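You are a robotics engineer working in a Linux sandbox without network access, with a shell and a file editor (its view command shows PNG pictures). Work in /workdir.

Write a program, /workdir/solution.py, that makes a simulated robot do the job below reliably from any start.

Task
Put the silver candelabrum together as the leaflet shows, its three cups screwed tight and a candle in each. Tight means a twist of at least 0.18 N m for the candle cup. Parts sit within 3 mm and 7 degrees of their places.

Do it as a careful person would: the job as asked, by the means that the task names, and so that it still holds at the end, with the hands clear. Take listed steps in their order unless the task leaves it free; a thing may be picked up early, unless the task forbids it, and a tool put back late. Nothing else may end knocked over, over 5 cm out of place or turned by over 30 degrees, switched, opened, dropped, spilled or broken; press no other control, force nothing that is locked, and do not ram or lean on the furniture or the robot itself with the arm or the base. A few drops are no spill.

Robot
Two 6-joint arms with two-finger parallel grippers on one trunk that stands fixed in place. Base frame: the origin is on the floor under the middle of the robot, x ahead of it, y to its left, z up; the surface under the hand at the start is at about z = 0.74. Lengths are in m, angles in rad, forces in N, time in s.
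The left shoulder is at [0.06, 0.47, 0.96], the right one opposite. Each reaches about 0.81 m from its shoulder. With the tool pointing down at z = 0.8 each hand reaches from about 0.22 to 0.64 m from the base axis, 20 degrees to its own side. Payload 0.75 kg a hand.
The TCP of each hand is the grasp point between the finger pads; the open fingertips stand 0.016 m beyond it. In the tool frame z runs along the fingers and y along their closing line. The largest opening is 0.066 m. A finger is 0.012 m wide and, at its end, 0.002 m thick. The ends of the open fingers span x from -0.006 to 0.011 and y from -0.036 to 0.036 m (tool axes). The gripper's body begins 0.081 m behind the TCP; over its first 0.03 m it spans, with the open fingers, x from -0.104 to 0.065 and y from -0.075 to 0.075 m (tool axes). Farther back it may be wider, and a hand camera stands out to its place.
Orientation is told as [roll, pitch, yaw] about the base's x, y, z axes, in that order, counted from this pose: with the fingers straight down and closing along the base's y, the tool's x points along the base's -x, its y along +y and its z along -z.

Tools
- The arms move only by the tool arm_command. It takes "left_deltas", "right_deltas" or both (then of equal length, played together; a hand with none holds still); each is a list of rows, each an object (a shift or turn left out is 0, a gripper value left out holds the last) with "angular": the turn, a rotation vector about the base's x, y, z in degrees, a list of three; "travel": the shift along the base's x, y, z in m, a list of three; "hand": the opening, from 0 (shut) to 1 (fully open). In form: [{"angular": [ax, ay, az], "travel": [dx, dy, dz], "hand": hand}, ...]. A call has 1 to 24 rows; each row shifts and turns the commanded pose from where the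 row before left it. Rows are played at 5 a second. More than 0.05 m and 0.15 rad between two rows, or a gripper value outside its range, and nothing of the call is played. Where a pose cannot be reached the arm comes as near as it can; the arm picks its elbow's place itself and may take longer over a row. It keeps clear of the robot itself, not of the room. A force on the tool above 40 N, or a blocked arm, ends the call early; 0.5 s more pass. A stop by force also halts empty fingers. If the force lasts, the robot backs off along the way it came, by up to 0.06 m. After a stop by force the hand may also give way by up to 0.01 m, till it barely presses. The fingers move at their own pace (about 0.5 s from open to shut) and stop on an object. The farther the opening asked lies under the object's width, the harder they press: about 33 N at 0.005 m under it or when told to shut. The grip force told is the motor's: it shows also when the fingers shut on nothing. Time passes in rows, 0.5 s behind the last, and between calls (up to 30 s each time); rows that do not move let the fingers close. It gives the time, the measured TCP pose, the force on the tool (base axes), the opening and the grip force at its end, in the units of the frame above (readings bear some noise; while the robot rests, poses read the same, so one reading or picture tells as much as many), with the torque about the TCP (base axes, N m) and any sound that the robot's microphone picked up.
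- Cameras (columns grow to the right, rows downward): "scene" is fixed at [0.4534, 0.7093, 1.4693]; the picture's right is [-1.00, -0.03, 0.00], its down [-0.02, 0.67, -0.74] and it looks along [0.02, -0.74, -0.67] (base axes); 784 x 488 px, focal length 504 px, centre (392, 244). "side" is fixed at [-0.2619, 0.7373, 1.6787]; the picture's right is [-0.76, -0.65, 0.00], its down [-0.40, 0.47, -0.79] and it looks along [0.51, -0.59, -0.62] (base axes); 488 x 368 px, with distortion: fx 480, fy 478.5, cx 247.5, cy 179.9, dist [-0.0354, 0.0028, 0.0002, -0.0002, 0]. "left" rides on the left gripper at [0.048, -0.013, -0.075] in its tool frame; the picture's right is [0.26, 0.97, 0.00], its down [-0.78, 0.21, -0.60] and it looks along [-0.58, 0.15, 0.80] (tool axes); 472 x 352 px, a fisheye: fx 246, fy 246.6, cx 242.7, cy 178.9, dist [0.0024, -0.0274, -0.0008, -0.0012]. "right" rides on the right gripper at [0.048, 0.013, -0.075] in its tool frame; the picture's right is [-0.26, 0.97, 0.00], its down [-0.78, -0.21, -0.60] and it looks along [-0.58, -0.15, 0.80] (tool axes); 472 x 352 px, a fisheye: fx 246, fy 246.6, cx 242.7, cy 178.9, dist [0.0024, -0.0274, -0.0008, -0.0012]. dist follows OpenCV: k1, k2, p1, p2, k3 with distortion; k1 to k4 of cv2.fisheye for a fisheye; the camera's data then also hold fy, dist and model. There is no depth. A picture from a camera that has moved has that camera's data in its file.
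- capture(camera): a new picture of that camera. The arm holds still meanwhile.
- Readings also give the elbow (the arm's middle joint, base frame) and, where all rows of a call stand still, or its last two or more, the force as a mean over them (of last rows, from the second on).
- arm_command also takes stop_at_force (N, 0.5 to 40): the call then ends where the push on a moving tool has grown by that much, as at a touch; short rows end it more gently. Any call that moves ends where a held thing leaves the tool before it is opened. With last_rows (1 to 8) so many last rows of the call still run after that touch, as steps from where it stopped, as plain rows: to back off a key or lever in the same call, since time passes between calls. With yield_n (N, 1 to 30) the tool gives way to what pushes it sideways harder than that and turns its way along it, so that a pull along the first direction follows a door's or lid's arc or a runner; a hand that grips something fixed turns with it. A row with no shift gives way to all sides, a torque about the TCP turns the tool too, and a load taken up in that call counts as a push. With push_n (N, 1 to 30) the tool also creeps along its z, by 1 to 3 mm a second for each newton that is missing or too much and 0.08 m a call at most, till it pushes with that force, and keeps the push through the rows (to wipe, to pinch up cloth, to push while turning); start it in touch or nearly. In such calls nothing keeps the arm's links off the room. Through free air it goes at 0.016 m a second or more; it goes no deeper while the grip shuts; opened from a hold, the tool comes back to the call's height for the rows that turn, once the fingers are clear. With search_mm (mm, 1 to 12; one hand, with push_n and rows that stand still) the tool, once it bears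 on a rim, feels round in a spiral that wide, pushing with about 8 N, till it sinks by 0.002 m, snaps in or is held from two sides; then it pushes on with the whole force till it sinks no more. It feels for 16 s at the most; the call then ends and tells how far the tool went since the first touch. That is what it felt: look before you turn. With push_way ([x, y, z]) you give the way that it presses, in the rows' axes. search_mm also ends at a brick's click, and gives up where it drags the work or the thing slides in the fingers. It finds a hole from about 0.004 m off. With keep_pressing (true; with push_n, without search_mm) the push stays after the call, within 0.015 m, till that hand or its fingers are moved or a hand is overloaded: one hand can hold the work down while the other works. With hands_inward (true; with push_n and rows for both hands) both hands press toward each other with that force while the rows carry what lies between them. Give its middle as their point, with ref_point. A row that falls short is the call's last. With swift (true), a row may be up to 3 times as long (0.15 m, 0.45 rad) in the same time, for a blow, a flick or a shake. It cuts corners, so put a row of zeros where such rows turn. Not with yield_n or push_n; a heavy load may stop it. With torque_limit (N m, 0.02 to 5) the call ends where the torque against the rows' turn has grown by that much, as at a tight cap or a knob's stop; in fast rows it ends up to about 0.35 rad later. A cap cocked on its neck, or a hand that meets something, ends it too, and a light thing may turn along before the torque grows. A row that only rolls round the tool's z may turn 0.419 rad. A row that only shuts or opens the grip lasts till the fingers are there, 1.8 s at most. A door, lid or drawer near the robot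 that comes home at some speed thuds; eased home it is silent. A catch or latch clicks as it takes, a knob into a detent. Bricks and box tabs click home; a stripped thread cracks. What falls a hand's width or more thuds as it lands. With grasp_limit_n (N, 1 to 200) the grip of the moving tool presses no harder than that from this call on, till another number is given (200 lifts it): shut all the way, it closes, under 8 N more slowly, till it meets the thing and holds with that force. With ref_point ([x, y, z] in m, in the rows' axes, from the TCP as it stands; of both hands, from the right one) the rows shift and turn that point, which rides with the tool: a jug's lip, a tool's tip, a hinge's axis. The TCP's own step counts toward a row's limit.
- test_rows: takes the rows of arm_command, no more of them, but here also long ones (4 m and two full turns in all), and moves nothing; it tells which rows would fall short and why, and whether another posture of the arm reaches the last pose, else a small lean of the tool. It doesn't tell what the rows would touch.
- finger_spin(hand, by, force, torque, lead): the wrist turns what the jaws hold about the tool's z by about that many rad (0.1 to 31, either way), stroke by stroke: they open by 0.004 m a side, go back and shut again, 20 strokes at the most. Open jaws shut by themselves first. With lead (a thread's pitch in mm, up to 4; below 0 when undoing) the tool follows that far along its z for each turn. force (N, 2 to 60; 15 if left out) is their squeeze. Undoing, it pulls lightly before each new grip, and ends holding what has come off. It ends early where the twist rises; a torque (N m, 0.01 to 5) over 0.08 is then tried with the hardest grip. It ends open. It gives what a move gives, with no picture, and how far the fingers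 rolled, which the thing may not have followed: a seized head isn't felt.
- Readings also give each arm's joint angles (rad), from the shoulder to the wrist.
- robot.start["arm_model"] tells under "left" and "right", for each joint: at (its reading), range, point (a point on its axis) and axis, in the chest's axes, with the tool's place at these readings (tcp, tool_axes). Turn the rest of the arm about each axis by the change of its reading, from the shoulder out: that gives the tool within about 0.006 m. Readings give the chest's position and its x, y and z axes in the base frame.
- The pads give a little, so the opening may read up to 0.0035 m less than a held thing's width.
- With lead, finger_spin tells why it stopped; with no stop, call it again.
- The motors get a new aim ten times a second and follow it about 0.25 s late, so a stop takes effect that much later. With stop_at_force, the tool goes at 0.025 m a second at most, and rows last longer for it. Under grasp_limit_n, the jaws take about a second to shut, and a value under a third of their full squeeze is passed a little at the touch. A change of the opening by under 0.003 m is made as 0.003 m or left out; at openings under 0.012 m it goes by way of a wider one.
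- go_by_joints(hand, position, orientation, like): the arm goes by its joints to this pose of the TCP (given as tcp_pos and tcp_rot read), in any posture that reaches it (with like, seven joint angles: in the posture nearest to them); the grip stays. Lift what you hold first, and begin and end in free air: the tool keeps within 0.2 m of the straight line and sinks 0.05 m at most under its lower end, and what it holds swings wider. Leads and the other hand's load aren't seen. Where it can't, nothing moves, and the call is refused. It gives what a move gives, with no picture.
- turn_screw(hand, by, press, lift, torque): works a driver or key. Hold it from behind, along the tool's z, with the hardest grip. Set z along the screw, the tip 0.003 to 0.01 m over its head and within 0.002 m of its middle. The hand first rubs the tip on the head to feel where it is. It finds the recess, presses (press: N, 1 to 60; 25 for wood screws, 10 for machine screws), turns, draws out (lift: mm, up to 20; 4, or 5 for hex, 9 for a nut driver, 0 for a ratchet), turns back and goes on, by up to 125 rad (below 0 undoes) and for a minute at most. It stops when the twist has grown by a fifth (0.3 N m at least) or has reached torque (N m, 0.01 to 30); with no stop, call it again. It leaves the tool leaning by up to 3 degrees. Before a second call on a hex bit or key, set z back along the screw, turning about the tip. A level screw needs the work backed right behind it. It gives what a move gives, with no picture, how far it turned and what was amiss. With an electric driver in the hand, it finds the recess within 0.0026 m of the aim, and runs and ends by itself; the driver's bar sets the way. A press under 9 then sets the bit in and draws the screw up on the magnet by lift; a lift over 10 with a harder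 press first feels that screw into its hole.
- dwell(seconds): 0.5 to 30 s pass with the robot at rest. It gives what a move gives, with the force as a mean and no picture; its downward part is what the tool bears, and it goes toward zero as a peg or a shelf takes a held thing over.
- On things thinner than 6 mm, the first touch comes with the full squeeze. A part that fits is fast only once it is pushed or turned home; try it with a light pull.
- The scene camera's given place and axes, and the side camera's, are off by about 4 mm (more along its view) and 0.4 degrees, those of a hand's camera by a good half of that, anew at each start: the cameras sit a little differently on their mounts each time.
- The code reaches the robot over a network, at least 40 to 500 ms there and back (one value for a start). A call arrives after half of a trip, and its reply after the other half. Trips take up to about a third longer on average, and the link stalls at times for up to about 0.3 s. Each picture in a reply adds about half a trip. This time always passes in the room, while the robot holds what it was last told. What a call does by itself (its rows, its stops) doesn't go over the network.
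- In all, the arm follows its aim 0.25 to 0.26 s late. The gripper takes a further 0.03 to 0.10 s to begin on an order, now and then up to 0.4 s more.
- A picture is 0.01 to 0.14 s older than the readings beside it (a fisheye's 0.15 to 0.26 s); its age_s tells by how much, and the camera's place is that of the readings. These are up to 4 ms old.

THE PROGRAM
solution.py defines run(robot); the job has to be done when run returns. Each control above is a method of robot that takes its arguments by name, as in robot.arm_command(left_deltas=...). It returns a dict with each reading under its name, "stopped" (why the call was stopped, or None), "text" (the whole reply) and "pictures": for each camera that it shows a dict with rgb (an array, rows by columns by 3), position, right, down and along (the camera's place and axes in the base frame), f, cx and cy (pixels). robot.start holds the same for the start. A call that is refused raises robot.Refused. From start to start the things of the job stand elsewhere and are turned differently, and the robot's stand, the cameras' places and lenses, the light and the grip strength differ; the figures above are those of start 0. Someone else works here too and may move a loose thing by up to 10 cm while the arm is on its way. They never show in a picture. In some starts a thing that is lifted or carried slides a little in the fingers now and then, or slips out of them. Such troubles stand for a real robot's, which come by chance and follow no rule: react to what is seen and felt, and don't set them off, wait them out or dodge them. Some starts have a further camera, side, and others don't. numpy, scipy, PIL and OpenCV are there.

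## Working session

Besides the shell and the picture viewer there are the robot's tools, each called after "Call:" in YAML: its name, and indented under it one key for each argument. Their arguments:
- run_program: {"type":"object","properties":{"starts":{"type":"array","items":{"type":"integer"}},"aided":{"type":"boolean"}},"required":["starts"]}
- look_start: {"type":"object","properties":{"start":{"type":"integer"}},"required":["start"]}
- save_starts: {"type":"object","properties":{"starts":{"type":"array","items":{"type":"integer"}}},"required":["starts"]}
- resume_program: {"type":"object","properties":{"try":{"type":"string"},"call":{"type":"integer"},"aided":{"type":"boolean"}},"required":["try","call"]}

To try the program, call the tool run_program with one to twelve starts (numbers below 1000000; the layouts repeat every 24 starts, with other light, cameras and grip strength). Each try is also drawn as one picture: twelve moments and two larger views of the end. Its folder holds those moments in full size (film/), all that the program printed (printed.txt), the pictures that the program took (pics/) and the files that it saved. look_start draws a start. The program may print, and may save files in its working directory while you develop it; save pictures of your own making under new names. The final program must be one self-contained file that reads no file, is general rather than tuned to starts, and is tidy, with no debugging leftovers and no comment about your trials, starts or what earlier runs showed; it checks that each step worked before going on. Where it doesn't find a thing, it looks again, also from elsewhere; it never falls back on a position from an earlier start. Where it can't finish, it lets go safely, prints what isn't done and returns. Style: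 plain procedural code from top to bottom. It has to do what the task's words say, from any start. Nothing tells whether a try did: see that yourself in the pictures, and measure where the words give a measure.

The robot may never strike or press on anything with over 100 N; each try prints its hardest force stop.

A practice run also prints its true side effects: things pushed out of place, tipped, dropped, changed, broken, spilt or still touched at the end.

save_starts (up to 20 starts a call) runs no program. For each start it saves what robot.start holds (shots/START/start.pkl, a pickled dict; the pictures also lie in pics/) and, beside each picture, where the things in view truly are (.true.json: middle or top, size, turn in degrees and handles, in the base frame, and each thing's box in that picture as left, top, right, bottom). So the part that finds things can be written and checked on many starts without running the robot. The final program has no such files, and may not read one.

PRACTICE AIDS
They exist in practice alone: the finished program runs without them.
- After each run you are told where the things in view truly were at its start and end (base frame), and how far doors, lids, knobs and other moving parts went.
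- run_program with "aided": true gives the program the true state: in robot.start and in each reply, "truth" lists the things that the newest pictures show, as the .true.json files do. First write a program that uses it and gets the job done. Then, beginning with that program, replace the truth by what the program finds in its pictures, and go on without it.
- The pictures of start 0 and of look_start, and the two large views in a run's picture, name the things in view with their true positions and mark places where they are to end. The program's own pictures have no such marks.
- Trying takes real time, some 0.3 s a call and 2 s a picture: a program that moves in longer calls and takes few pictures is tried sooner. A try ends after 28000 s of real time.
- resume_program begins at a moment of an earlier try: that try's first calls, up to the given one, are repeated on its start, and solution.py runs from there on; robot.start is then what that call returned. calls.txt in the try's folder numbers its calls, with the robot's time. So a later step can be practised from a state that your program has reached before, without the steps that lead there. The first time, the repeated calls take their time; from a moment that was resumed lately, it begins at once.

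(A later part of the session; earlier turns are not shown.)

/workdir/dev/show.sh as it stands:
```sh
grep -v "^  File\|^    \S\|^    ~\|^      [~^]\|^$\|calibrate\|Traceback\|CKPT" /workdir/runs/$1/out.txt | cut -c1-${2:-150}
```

View /workdir/runs/025_start50/film/11_2199s.png

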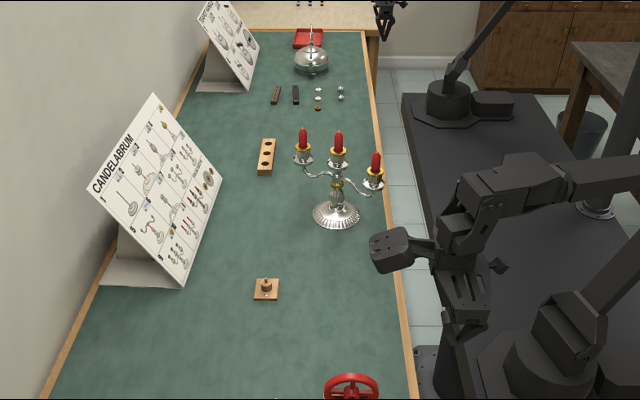

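```bash
cd /workdir; ls runs | tail; bash dev/show.sh 025_start30 200 | tail -150
```

```text
019_start9
020_start13
020_start2
021_start13
022_start2
023_start2
024_start26
024_start37
025_start30
025_start50
1018.5  476    slid 0.3 0.0 [-0.1  0.2]
1022.9  479    seated [-0.3 -0.8  0.4] 0.46
1022.9  479 take pan [589.2  22.4 740.1] left ('full', 35) 4.0
1036.7  483    there [-0.5  1.6  0. ] 0.65
1044.4  488    down [0.1 0.1 1.1]
1046.3  489    gripped 0.0513 32.9
1059.5  496    hold [-0.6  0.2 -0.1] 2.4 0.37
1059.5  496    sight (-3, 3) seat [0.5 0.5 0.4] 0.49
1068.5  503    down [-0.1  0.9  0. ]
1072.1  504    feel 0.0 [  0.2   0.4 -17.1]
1073.4  505    slid -1.0 0.0 [-1.7  0.7]
1077.0  508    seated [-0.7  1.5 -4.7] 0.4
1077.0  508 take pan [ 537.1 -353.6  739.7] right ('full', 0) 0.6
1089.6  512    there [ 0.  -0.4 -0.1] 0.56
1095.8  516    down [ 0.2 -0.3 -1.3]
1097.2  517    gripped 0.0505 33.2
1109.3  524    hold [-0.3  0.4  0.1] 0.3 0.54
1109.3  524    sight (-3, 3) seat [0.9 0.8 5.5] 0.52
1115.7  528    down [-0.3  0.1 -0.2]
1119.7  529    feel 0.0 [  0.8  -0.3 -16.9]
1121.1  530    slid -2.1 0.0 [-0.6  0.3]
1124.5  533    seated [-0.   0.5 -1.7] 0.41
1124.5  533 take cup [ 509.7 -270.2  740. ] right ('full', 0) 0.2
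1129.7  535    there [ 0.6  0.2 -0.1] 0.76
1134.8  538    down [-0.4  0.  -0.8]
1136.1  539    gripped 0.0324 33.1
1153.0  547    hold [-1.4  0.1  1.4] -0.3 0.51
1153.0  547    sight (-3, 3) pan [ 0.1  0.2 -0.5] 0.45
1157.9  550    down [0.1 0.2 0.5]
1161.3  552    rim [ 1.2 -0.1 -1.7]
1168.5  558    feel 0.0 [-0.6  0.6 -3.5]
1177.3  560    started [ 0.4 -1.1 -1.8] 0.08 0.0316
1194.5  569    stroke True 2.8 0.04 0.0319 [ 0.9 -0.1  5.5] [ 1.2 -0.6  5.8]
1212.3  578    stroke True 2.79 0.05 0.0319 [ 0.2 -0.4  4. ] [ 0.3 -0.1  4.5]
1226.0  583    stroke True 2.8 0.06 0.0321 [ 0.2 -0.1 -1.3] [ 0.1 -0.2 -3.1]
1240.8  589    stroke True 2.81 0.08 0.0327 [ 0.5 -0.3  2.1] [ 0.2 -0.7  2.4]
1254.9  595    stroke True 2.79 0.03 0.0319 [-0.1 -0.8  1.8] [ 0.6 -0.4  2. ]
1271.2  604 right 14 {'torque_limit': 0.09} stopped in row 13 (right hand): the torque grew by the amount asked; the commanded pose is now the measured one []
1271.2  604    stroke False 2.07 -0.18 0.0319 [ 0.1  0.2 -1.2] [-0.8  0.4 -0.4]
1273.4  607      snug 2.093 0.23 0.0316 [362.8 -61.4 924.2]
1275.6  609      snug 2.172 0.205 0.0316 [362.6 -61.1 924.2]
1278.0  611      snug 2.239 0.245 0.0316 [362.3 -60.9 924.2]
1280.2  613      snug 2.313 0.245 0.0316 [362.6 -61.1 924.1]
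1282.5  615      snug 2.383 0.255 0.0316 [362.5 -60.9 924.1]
1284.8  618      snug 2.451 0.253 0.0316 [362.7 -61.  924.1]
1288.3  622      snug 2.523 0.258 0.0316 [362.5 -60.7 924.3]
1300.5  627    stroke False -2.8 -0.02 0.0316 [0.  0.  0.3] [0.  0.  0.3]
1302.8  630      snug -2.751 0.2 0.0316 [363.4 -61.5 924.5]
1305.0  634      snug -2.689 0.263 0.0316 [363.4 -61.6 924.2]
1309.8  638      snug -2.616 0.28 0.0316 [363.7 -61.2 924.1]
1314.6  642      snug -2.551 0.27 0.0316 [363.8 -61.2 923.8]
1319.5  646      snug -2.48 0.31 0.0316 [363.7 -61.2 923.8]
1330.2  652    seated [-1.2 -0.5 -0.5] 0.44
1341.0  658    pans [0.51 0.22 0.09]
1341.0  658    heading [116.9 112.9] 0.41
1341.0  658 take cup [440.7 210.2 740. ] left ('full', 0) 0.2
1352.0  661    there [ 0.1  0.3 -0.2] 0.61
1361.4  668    down [-1.6 -1.8 -1.9]
1363.2  669    gripped 0.0324 33.5
1375.8  676    hold [-0.4  0.  -0.1] 0.7 0.49
1375.8  676    sight (-3, 3) pan [ 1.1 -0.2 -0.7] 0.58
1384.7  683    down [-0.   0.4 -0.4]
1389.9  687    rim [ 0.5 -0.9 -0.2]
1394.2  690    feel 0.0 [ 0.1  1.7 -3.1]
1403.4  692    started [-0.5 -0.1 -0.6] 0.06 0.0324
1416.2  697    stroke True 2.8 0.08 0.0316 [-0.4  0.2  1.2] [0.5 1.1 1.5]
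1428.4  703    stroke True 2.8 0.0 0.0321 [ 0.4 -0.2  1.8] [1.2 0.3 0.6]
1440.9  709    stroke True 2.81 0.04 0.0324 [ 0.1 -0.6 -1.2] [ 0.8  1.2 -1.7]
1452.4  714    stroke True 2.81 0.07 0.0316 [-0.6  1.5 -2.4] [-0.4  1.7 -3.8]
1466.5  720    stroke True 2.81 0.02 0.0319 [-0.3  0.1 -0.6] [ 0.4  0.9 -1.5]
1478.0  724 left 14 {'torque_limit': 0.09} stopped in row 14 (left hand): the torque grew by the amount asked; the commanded pose is now the measured one []
1478.0  724    stroke False 2.09 -0.08 0.0316 [0.3 0.3 1.5] [1.6 1.7 1. ]
1478.9  725      snug 2.114 0.19 0.0316 [324.9  35.5 904. ]
1480.0  728      snug 2.18 0.237 0.0316 [325.   35.9 903.7]
1483.5  732      snug 2.246 0.305 0.0316 [325.1  35.6 904. ]
1494.4  738    seated [ 1.1  3.9 -0.6] 0.46
1496.2  739 take cup [ 519.2 -438.7  739.4] right ('full', 0) 0.2
1508.3  743    there [ 0.5  0.6 -0.1] 0.78
1514.9  747    down [-0.2  0.2 -1.6]
1516.3  748    gripped 0.0324 32.5
1529.4  755    hold [0.  0.1 0.1] 0.3 0.43
1529.4  755    sight (-3, 3) pan [ 0.   4.  -0.6] 0.44
1539.0  762    down [ 0.   1.8 -0.9]
1542.0  764    rim [1.4 0.4 0.1]
1548.3  769    feel 0.0 [ 0.3 -0.4 -3.1]
1557.2  771    started [ 0.7 -0.8 -0.8] 0.05 0.0324
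1572.7  778    stroke True 2.8 0.09 0.0313 [ 0.  -0.2 -0.1] [-1.2 -1.  -0.6]
1585.8  784    stroke True 2.81 0.06 0.0324 [-0.4 -0.2  1.3] [-0.6  0.   0.7]
1596.6  789    stroke True 2.8 0.03 0.0324 [-0.  -0.2  0.1] [-0.3  0.2 -1. ]
1612.7  796    stroke True 2.81 0.04 0.0316 [ 0.2  0.  -0.3] [-0.8 -0.2 -1.1]
1624.4  802    stroke True 2.79 0.04 0.0316 [-0.2 -0.4  0.1] [-0.6  0.3 -0.3]
1636.5  807 right 14 {'torque_limit': 0.09} stopped in row 14 (right hand): the torque grew by the amount asked; the commanded pose is now the measured one []
1636.5  807    stroke False 2.21 -0.03 0.0316 [-0.  -0.9 -2.1] [-2.2  0.7 -3.8]
1637.4  808      snug 2.241 0.13 0.0313 [ 394.  -151.6  899.2]
1638.4  810      snug 2.31 0.215 0.0313 [ 394.2 -151.4  899.5]
1640.7  814      snug 2.373 0.263 0.0313 [ 394.3 -151.4  899.5]
1645.6  818      snug 2.437 0.38 0.0316 [ 394.5 -151.8  899.5]
1657.5  824    seated [-1.3  0.2  0.2] 0.67
1659.2  825 take nozzle [473.9 -48.2 739.4] left ('full', 45) 1.3
1674.1  829    there [ 0.1 -0.8 -0.2] 0.83
1679.8  833    down [ 0.7  0.4 -0.3]
1681.8  834    gripped 0.0386 33.2
1696.0  841    hold [-0.   0.  -0.5] 2.9 0.39
1696.0  841    sight (-4, 2) cup [1.1 2.8 0.4] 0.65
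1702.3  846    down [-0.3 -0.1 -1.1]
1704.7  847    feel 0.0 [ 0.1 -0.  -4.6]
1706.4  848    slid 0.5 -0.0 [ 0.4 -0.3]
1710.0  851    seated [ 0.2  0.4 -0.2] 0.7
1710.0  851 take nozzle [306.4 152.2 739.6] left ('full', 20) 0.4
1720.6  854    there [-0.   0.1  0. ] 0.47
1725.4  857    down [-0.2 -0.7  0.6]
1726.8  858    gripped 0.0386 32.2
1741.3  865    hold [-0.3  0.4 -0.4] 0.7 0.61
1741.3  865    sight (-3, 3) cup [ 1.3 -0.   0.2] 0.61
1750.7  872    down [1.2 0.2 1.4]
1753.3  873    feel 0.0 [ 0.5 -1.  -1.6]
1757.1  874    feel 0.0016 [ -1.7   0.2 -12.7]
1758.1  875    slid 0.2 -0.0 [ 0.7 -0.2]
1761.7  878    seated [-0.2 -0.4 -0.9] 0.8
1761.7  878 take nozzle [ 429.5 -244.3  740.1] right ('full', 20) 0.3
1776.6  883    there [ 0.1 -1.1 -0.1] 0.5
1782.8  887    down [-0.5 -0.6 -1. ]
1784.8  888    gripped 0.0375 32.8
1799.3  895    hold [0.2 0.2 0.4] 2.1 0.53
1799.3  895    sight (-3, 3) cup [0.9 1.1 0.2] 0.58
1806.4  900    down [-0.2 -0.2  0.8]
1809.0  901    feel 0.0 [ 0.7  0.7 -8.4]
1810.2  902    slid -0.2 -0.0 [ 0.2 -0.2]
1814.5  905    seated [ 0.4  1.1 -0.4] 0.84
1814.5  905 take candle [ 676.2 -203.6  740.3] right ('full', 35) 0.9
1821.0  907    there [-0.   0.2 -0.2] 0.77
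1829.5  913    down [ 0.8 -0.2 -1.4]
1831.6  914    gripped 0.0194 12.7
1845.6  921    hold [-1.1  0.4  1.5] -0.7 0.53
1845.6  921    sight (-3, 3) nozzle [0.1 1.1 0.4] 0.55
1852.5  926    down [-0.2  0.2 -2.1]
1854.7  927    feel 0.0 [ 0.4 -0.6 -7.8]
1856.7  928    slid 0.1 0.6 [0.3 0.4]
1857.7  929    slid -0.7 0.0 [ 0.2 -0.2]
1861.7  932    seated [ 0.4 -0.9 -1.2] 0.44
RuntimeError: a candle is missing or out of reach
1980.0  990 found [('candle', [582.1, 136.7], 0.01, 0.81), ('candle', [536.1, -62.8], 1.0, 0.8), ('foot', [362.8, -58.5], 1.0, 0.5)]
1980.0  990    pans [0.38 0.28 0.12]
RuntimeError: a candle is missing or out of reach
RuntimeError: a candle is missing or out of reach
During handling of the above exception, another exception occurred:
         ~~~~^^^^^^^^^^^^^^^^
                               ^^^^^^^^^^^^^^^^^^^^^^^
KeyboardInterrupt
1980.0  990 END 15 {0, 1, 2} cpu 139
```

```bash
cd /workdir; wc -l dev/src/*; cat dev/src/a_head.py dev/src/b_kin.py dev/src/c_move.py
```

```text
   49 dev/src/a_head.py
   75 dev/src/b_kin.py
  202 dev/src/c_move.py
   56 dev/src/d_see.py
   35 dev/src/dev_log.py
  217 dev/src/e_shape.py
  137 dev/src/f_survey.py
  168 dev/src/g_find.py
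  143 dev/src/h_room.py
  313 dev/src/i_plan.py
  457 dev/src/j_act.py
  132 dev/src/k_main.py
 1984 total
"""Put the silver candelabrum together with two soft arms, three cameras and no depth."""
import functools
import itertools

import cv2
import numpy as np
from scipy import ndimage
from scipy.optimize import least_squares
from scipy.spatial.transform import Rotation

ARMS = ("left", "right")
TABLE = 0.74
UP = np.array([0.0, 0.0, 1.0])
state = {}


def unit(v):
    return v / (np.linalg.norm(v, axis=-1, keepdims=True) + 1e-12)


def turn(vector):
    return Rotation.from_rotvec(vector).as_matrix()


def turn_between(before, after):
    return Rotation.from_matrix(after @ before.T).as_rotvec()


def rot_y(a):
    c, s = np.cos(a), np.sin(a)
    return np.array([[c, 0, s], [0, 1, 0], [-s, 0, c]])


def rot_z(a):
    c, s = np.cos(a), np.sin(a)
    return np.array([[c, -s, 0], [s, c, 0], [0, 0, 1]])


def spot(xy, z):
    return np.array([xy[0], xy[1], z])


def gap(a, b):
    return float(np.hypot(a[0] - b[0], a[1] - b[1]))


def other(arm):
    return "left" if arm == "right" else "right"


# ---------------------------------------------------------------- arm geometry

SHOULDER = {"left": np.array([0.06, 0.47, 0.96]), "right": np.array([0.06, -0.47, 0.96])}
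UPPER_ARM = np.array([0.0596, 0.0, 0.3])
FOREARM = 0.3
HAND = 0.1997
DOWN = np.diag([-1.0, 1.0, -1.0])
JOINT_LOW = np.array([-2.9, -1.6, 0.38, -2.95, 0.3, -2.95])
JOINT_HIGH = np.array([2.9, 1.205, 2.7, 2.95, 2.14, 2.95])
MOUNT = {"left": (np.array([0.0477, -0.01255, -0.0751]), turn([-0.5439, -0.4187, 1.2648])),
         "right": (np.array([0.0477, 0.01273, -0.0744]), turn([-0.4483, -0.5824, 1.7599]))}


def attitude(azimuth, lean=0.0, roll=0.0):
    """Fingers down, leaning toward an azimuth, then rolled about their own axis."""
    return rot_z(azimuth) @ rot_y(-lean) @ DOWN @ rot_z(roll)


def bearing(arm, p):
    return float(np.arctan2(p[1] - SHOULDER[arm][1], p[0] - SHOULDER[arm][0]))


def links(arm, q):
    """Elbow, wrist and the tool's axes at these joint angles."""
    upper = rot_z(q[0]) @ rot_y(q[1])
    fore = upper @ rot_y(q[2])
    elbow = SHOULDER[arm] + upper @ UPPER_ARM
    return elbow, elbow + FOREARM * fore[:, 2], fore @ rot_z(q[3]) @ rot_y(q[4]) @ rot_z(q[5])


def forward(arm, q):
    _, wrist, axes = links(arm, q)
    return wrist + HAND * axes[:, 2], axes


def inverse(arm, p, axes):
    """Joint angles for a pose, elbow up; None if the wrist can't get there."""
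    w = p - HAND * axes[:, 2] - SHOULDER[arm]
    upper, crank = np.linalg.norm(UPPER_ARM), np.arctan2(UPPER_ARM[0], UPPER_ARM[2])
    cosine = (w @ w - upper ** 2 - FOREARM ** 2) / (2 * upper * FOREARM)
    if cosine > 1:
        return None
    bend = np.arccos(cosine)
    yaw = np.arctan2(w[1], w[0])
    pitch = np.arctan2(np.hypot(w[0], w[1]), w[2]) - np.arctan2(FOREARM * np.sin(bend), upper + FOREARM * cosine)
    m = (rot_z(yaw) @ rot_y(pitch + bend)).T @ axes
    return np.array([yaw, pitch - crank, bend + crank, np.arctan2(m[1, 2], m[0, 2]),
                     np.arccos(np.clip(m[2, 2], -1, 1)), np.arctan2(m[2, 1], -m[2, 0])])


def true_pose(arm, q, error=None):
    """Where the tool really is. error: joint zeros (6), tilt (2) and shift (3) of the arm, camera mount (6)."""
    e = state["error"][arm] if error is None else error
    p, axes = forward(arm, q + e[:6])
    tilt = turn([e[6], e[7], 0.0])
    return SHOULDER[arm] + e[8:11] + tilt @ (p - SHOULDER[arm]), tilt @ axes


def true_camera(arm, q, error=None):
    e = state["error"][arm] if error is None else error
    p, axes = true_pose(arm, q, e)
    return p + axes @ (MOUNT[arm][0] + e[14:17]), axes @ turn(e[11:14]) @ MOUNT[arm][1]


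def joints_for(arm, p, axes, slack=0.0):
    """Joint readings at which the tool is really at this pose; None near a limit or a singular posture."""
    e = state["error"][arm]
    tilt = turn([e[6], e[7], 0.0])
    q = inverse(arm, SHOULDER[arm] + tilt.T @ (p - SHOULDER[arm] - e[8:11]), tilt.T @ axes)
    if q is None:
        return None
    q = q - e[:6]
    return q if (q > JOINT_LOW - slack).all() and (q < JOINT_HIGH + slack).all() else None


# ---------------------------------------------------------------- moving

STICTION = np.array([0.0028, 0.016, 0.007, 0.0022, 0.004, 0.0033])
OPEN = 0.066


def read_pose(arm):
    reply = state["reply"]
    return np.array(reply[arm + "_tcp_pos"]), Rotation.from_euler("xyz", reply[arm + "_tcp_rot"]).as_matrix() @ DOWN


def read_joints(arm):
    """The mean of the joint readings and of what the pose reading implies."""
    sign = np.array([-1, 1, 1, -1, 1, -1]) if arm == "left" else 1
    read = np.delete(state["reply"][arm + "_joint angles"], 2) * sign
    implied = inverse(arm, *read_pose(arm))
    return read if implied is None or np.abs(implied - read).max() > 0.012 else (read + implied) / 2


def tool(arm):
    return true_pose(arm, read_joints(arm))


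def opening(arm):
    return state["reply"][arm + "_grip_width"]


def droop(arm, q):
    """How far each joint comes to rest beyond its aim under the arm's weight."""
    elbow, wrist, axes = links(arm, q)
    out = np.array([np.cos(q[0]), np.sin(q[0]), 0.0])
    mass = wrist + 0.11 * axes[:, 2]
    load = 9.81 * np.array([0, (mass - SHOULDER[arm]) @ out, (mass - elbow) @ out, 0, 0, 0])
    return load * np.array([0, 0.0046, 0.0012, 0, 0, 0])


def rows_along(arm, aims):
    poses = [state["aim"][arm]] + [forward(arm, q) for q in aims]
    return [{"travel": (b[0] - a[0]).tolist(), "angular": np.degrees(turn_between(a[1], b[1])).tolist()}
            for a, b in zip(poses, poses[1:])]


def command(arm, rows, **options):
    """Play rows and keep track of the commanded pose. Returns False at a torque limit; any other stop is an error."""
    for first in range(0, len(rows), 24):
        batch = rows[first:first + 24]
        reply = state["reply"] = state["robot"].arm_command(**{arm + "_deltas": batch}, **options)
        if reply["stopped"] or any("out of reach" in key for key in reply):
            note(arm, len(batch), options, reply["stopped"], [reply[k] for k in reply if "out of reach" in k])  # dev
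            state["aim"][arm] = read_pose(arm)
            if "torque_limit" in options and "torque" in (reply["stopped"] or ""):
                return False
            raise RuntimeError(reply["stopped"] or "a pose was out of reach")
        p, axes = state["aim"][arm]
        for row in batch:
            p = p + np.array(row.get("travel", (0, 0, 0)))
            axes = turn(np.radians(row.get("angular", (0, 0, 0)))) @ axes
        state["aim"][arm] = p, axes
    return True


def follow(arm, path, width=None, rest=0, learn=True):
    """Go through these joint readings, aiming ahead of each joint by the pull it needs to move that way."""
    ahead, back = state["pull"][arm]
    way, travelled, aims = np.zeros(6), np.zeros(6), []
    for q, step in zip(path, np.diff([read_joints(arm)] + list(path), axis=0)):
        fresh = (np.abs(step) > 1e-4) & (np.sign(step) != way)
        way = np.where(fresh, np.sign(step), way)
        travelled = np.where(fresh, 0, travelled) + step
        aims.append(q - droop(arm, q) + (ahead + back) / 2 + way * (ahead - back) / 2)
    rows = []
    for row in rows_along(arm, aims):
        parts = int(max(np.linalg.norm(row["travel"]) / 0.0495, np.linalg.norm(row["angular"]) / 8.5)) + 1
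        rows += [{key: [v / parts for v in row[key]] for key in row} for _ in range(parts)]
    rows += [{} for _ in range(rest)]
    if width is not None:
        rows[0]["hand"] = min(width / OPEN, 1.0)
    command(arm, rows)
    if learn:
        short = 0.6 * np.clip(path[-1] - read_joints(arm), -0.012, 0.012)
        ahead += short * (travelled > 0.0015)
        back += short * (travelled < -0.0015)


def eased(count):
    """Fractions of a move that start and end gently."""
    speed = np.minimum(np.minimum(np.arange(count) + 0.6, count - np.arange(count) - 0.4), 2.0)
    return np.cumsum(speed) / speed.sum()


def joint_line(arm, start, goal, pace=0.036):
    count = 1
    while True:
        path = [start + (goal - start) * f for f in eased(count)]
        poses = [forward(arm, q) for q in [start] + path]
        excess = max(max(np.linalg.norm(b[0] - a[0]) / pace, np.linalg.norm(turn_between(a[1], b[1])) / (3.3 * pace))
                     for a, b in zip(poses, poses[1:]))
        if excess <= 1:
            return path
        count = max(count + 1, int(count * excess * 0.8))


def straight_line(arm, start, goal, pace=0.02):
    """Joint readings along a straight line between two true poses; None if the arm can't follow it."""
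    shift, spin = goal[0] - start[0], turn_between(start[1], goal[1])
    count = int(max(np.linalg.norm(shift) / pace, np.linalg.norm(spin) / 0.08)) + 2
    path = [joints_for(arm, start[0] + f * shift, turn(f * spin) @ start[1], 0.04) for f in eased(count)]
    if any(q is None for q in path) or np.abs(np.diff(path, axis=0)).max() > 0.5:
        return None
    return path


def glide(arm, p, axes, pace=0.02, **options):
    path = straight_line(arm, tool(arm), (p, axes), pace)
    if path is not None:
        follow(arm, path, **options)
    return path is not None


def carried(arm, point, q=None):
    """Where a point given in the tool's axes is."""
    p, axes = true_pose(arm, read_joints(arm) if q is None else q)
    return p + axes @ point


def trimmed(arm, q, point, target):
    """Bring a point of the tool over a target, mostly with the wrist, whose joints stick the least."""
    weight = np.array([0.12, 0.0, 0.04, 1.0, 1.0, 0.0])
    here = carried(arm, point, q)
    slope = np.array([carried(arm, point, q + 1e-4 * step) - here for step in np.diag(weight)]).T[:2] / 1e-4
    step = slope.T @ np.linalg.solve(slope @ slope.T + 1e-4 * np.eye(2), (target - here)[:2])
    return q + weight * np.clip(step, -0.05, 0.05)


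def plumb(arm, point, target):
    """Joint readings that put a point of the tool on a target nearly straight above or below it."""
    p, axes = tool(arm)
    q = joints_for(arm, p + UP * (target - p - axes @ point)[2], axes, 0.06)
    return read_joints(arm) if q is None else trimmed(arm, q, point, target)


def ease_to(arm, point, target, pace=0.004, **options):
    follow(arm, joint_line(arm, read_joints(arm), plumb(arm, point, target), pace), **options)


def line_up(arm, point, target, tolerance=0.0004):
    for _ in range(4):
        if gap(carried(arm, point), target) < tolerance:
            break
        follow(arm, [trimmed(arm, read_joints(arm), point, target)])


def feel_in(arm, point, mouth, sink):
    """Lower a held part's opening past a mouth; where it rests on the rim, circle lightly until it drops in."""
    pressed = plumb(arm, point, mouth - UP * (sink + 0.0045))
    follow(arm, joint_line(arm, read_joints(arm), pressed, 0.002), learn=False)
    for size in (0.0, 0.0016, 0.0027, 0.0038):
        if size:
            angles = np.arange(14) * np.pi / 6
            ring = mouth + size * np.stack([np.cos(angles), np.sin(angles), 0 * angles], 1)
            follow(arm, [trimmed(arm, pressed, point, p) for p in ring] + [pressed], learn=False)
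        note("   feel", size, mm(carried(arm, point) - mouth))  # dev
        if carried(arm, point)[2] < mouth[2] - sink:
            return True
    return False


def come_down(arm, point, target, axes, tolerance):
    """Bring a point of the tool down onto a target, ever more slowly."""
    for above, pace in ((0.025, 0.015), (0.01, 0.005)):
        if carried(arm, point)[2] > target[2] + above + 0.004:
            glide(arm, target + UP * above - axes @ point, axes, pace)
    for _ in range(3):
        ease_to(arm, point, target)
        if abs(carried(arm, point)[2] - target[2]) < 0.0015:
            break
    line_up(arm, point, target, tolerance)
    note("   down", mm(carried(arm, point) - target))  # dev


def roll(arm, angle, **options):
    count = int(abs(angle) / 0.41) + 1
    row = {"angular": np.degrees(state["aim"][arm][1][:, 2] * angle / count).tolist()}
    return command(arm, [row] * count, **options)


def set_fingers(arm, width, force=None):
    options = {} if force is None else {"grasp_limit_n": force}
    command(arm, [{"hand": min(width / OPEN, 1.0)}, {}], **options)
    return opening(arm)


def take_over(arm):
    """Give the arm an absolute aim, since the commanded pose can't be read."""
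    q = read_joints(arm)
    p, axes = forward(arm, q - droop(arm, q))
    angles = Rotation.from_matrix(axes @ DOWN).as_euler("xyz")
    state["reply"] = state["robot"].go_by_joints(hand=arm, position=p.tolist(), orientation=angles.tolist(),
                                                 like=state["reply"][arm + "_joint angles"])
    state["aim"][arm] = p, axes
```

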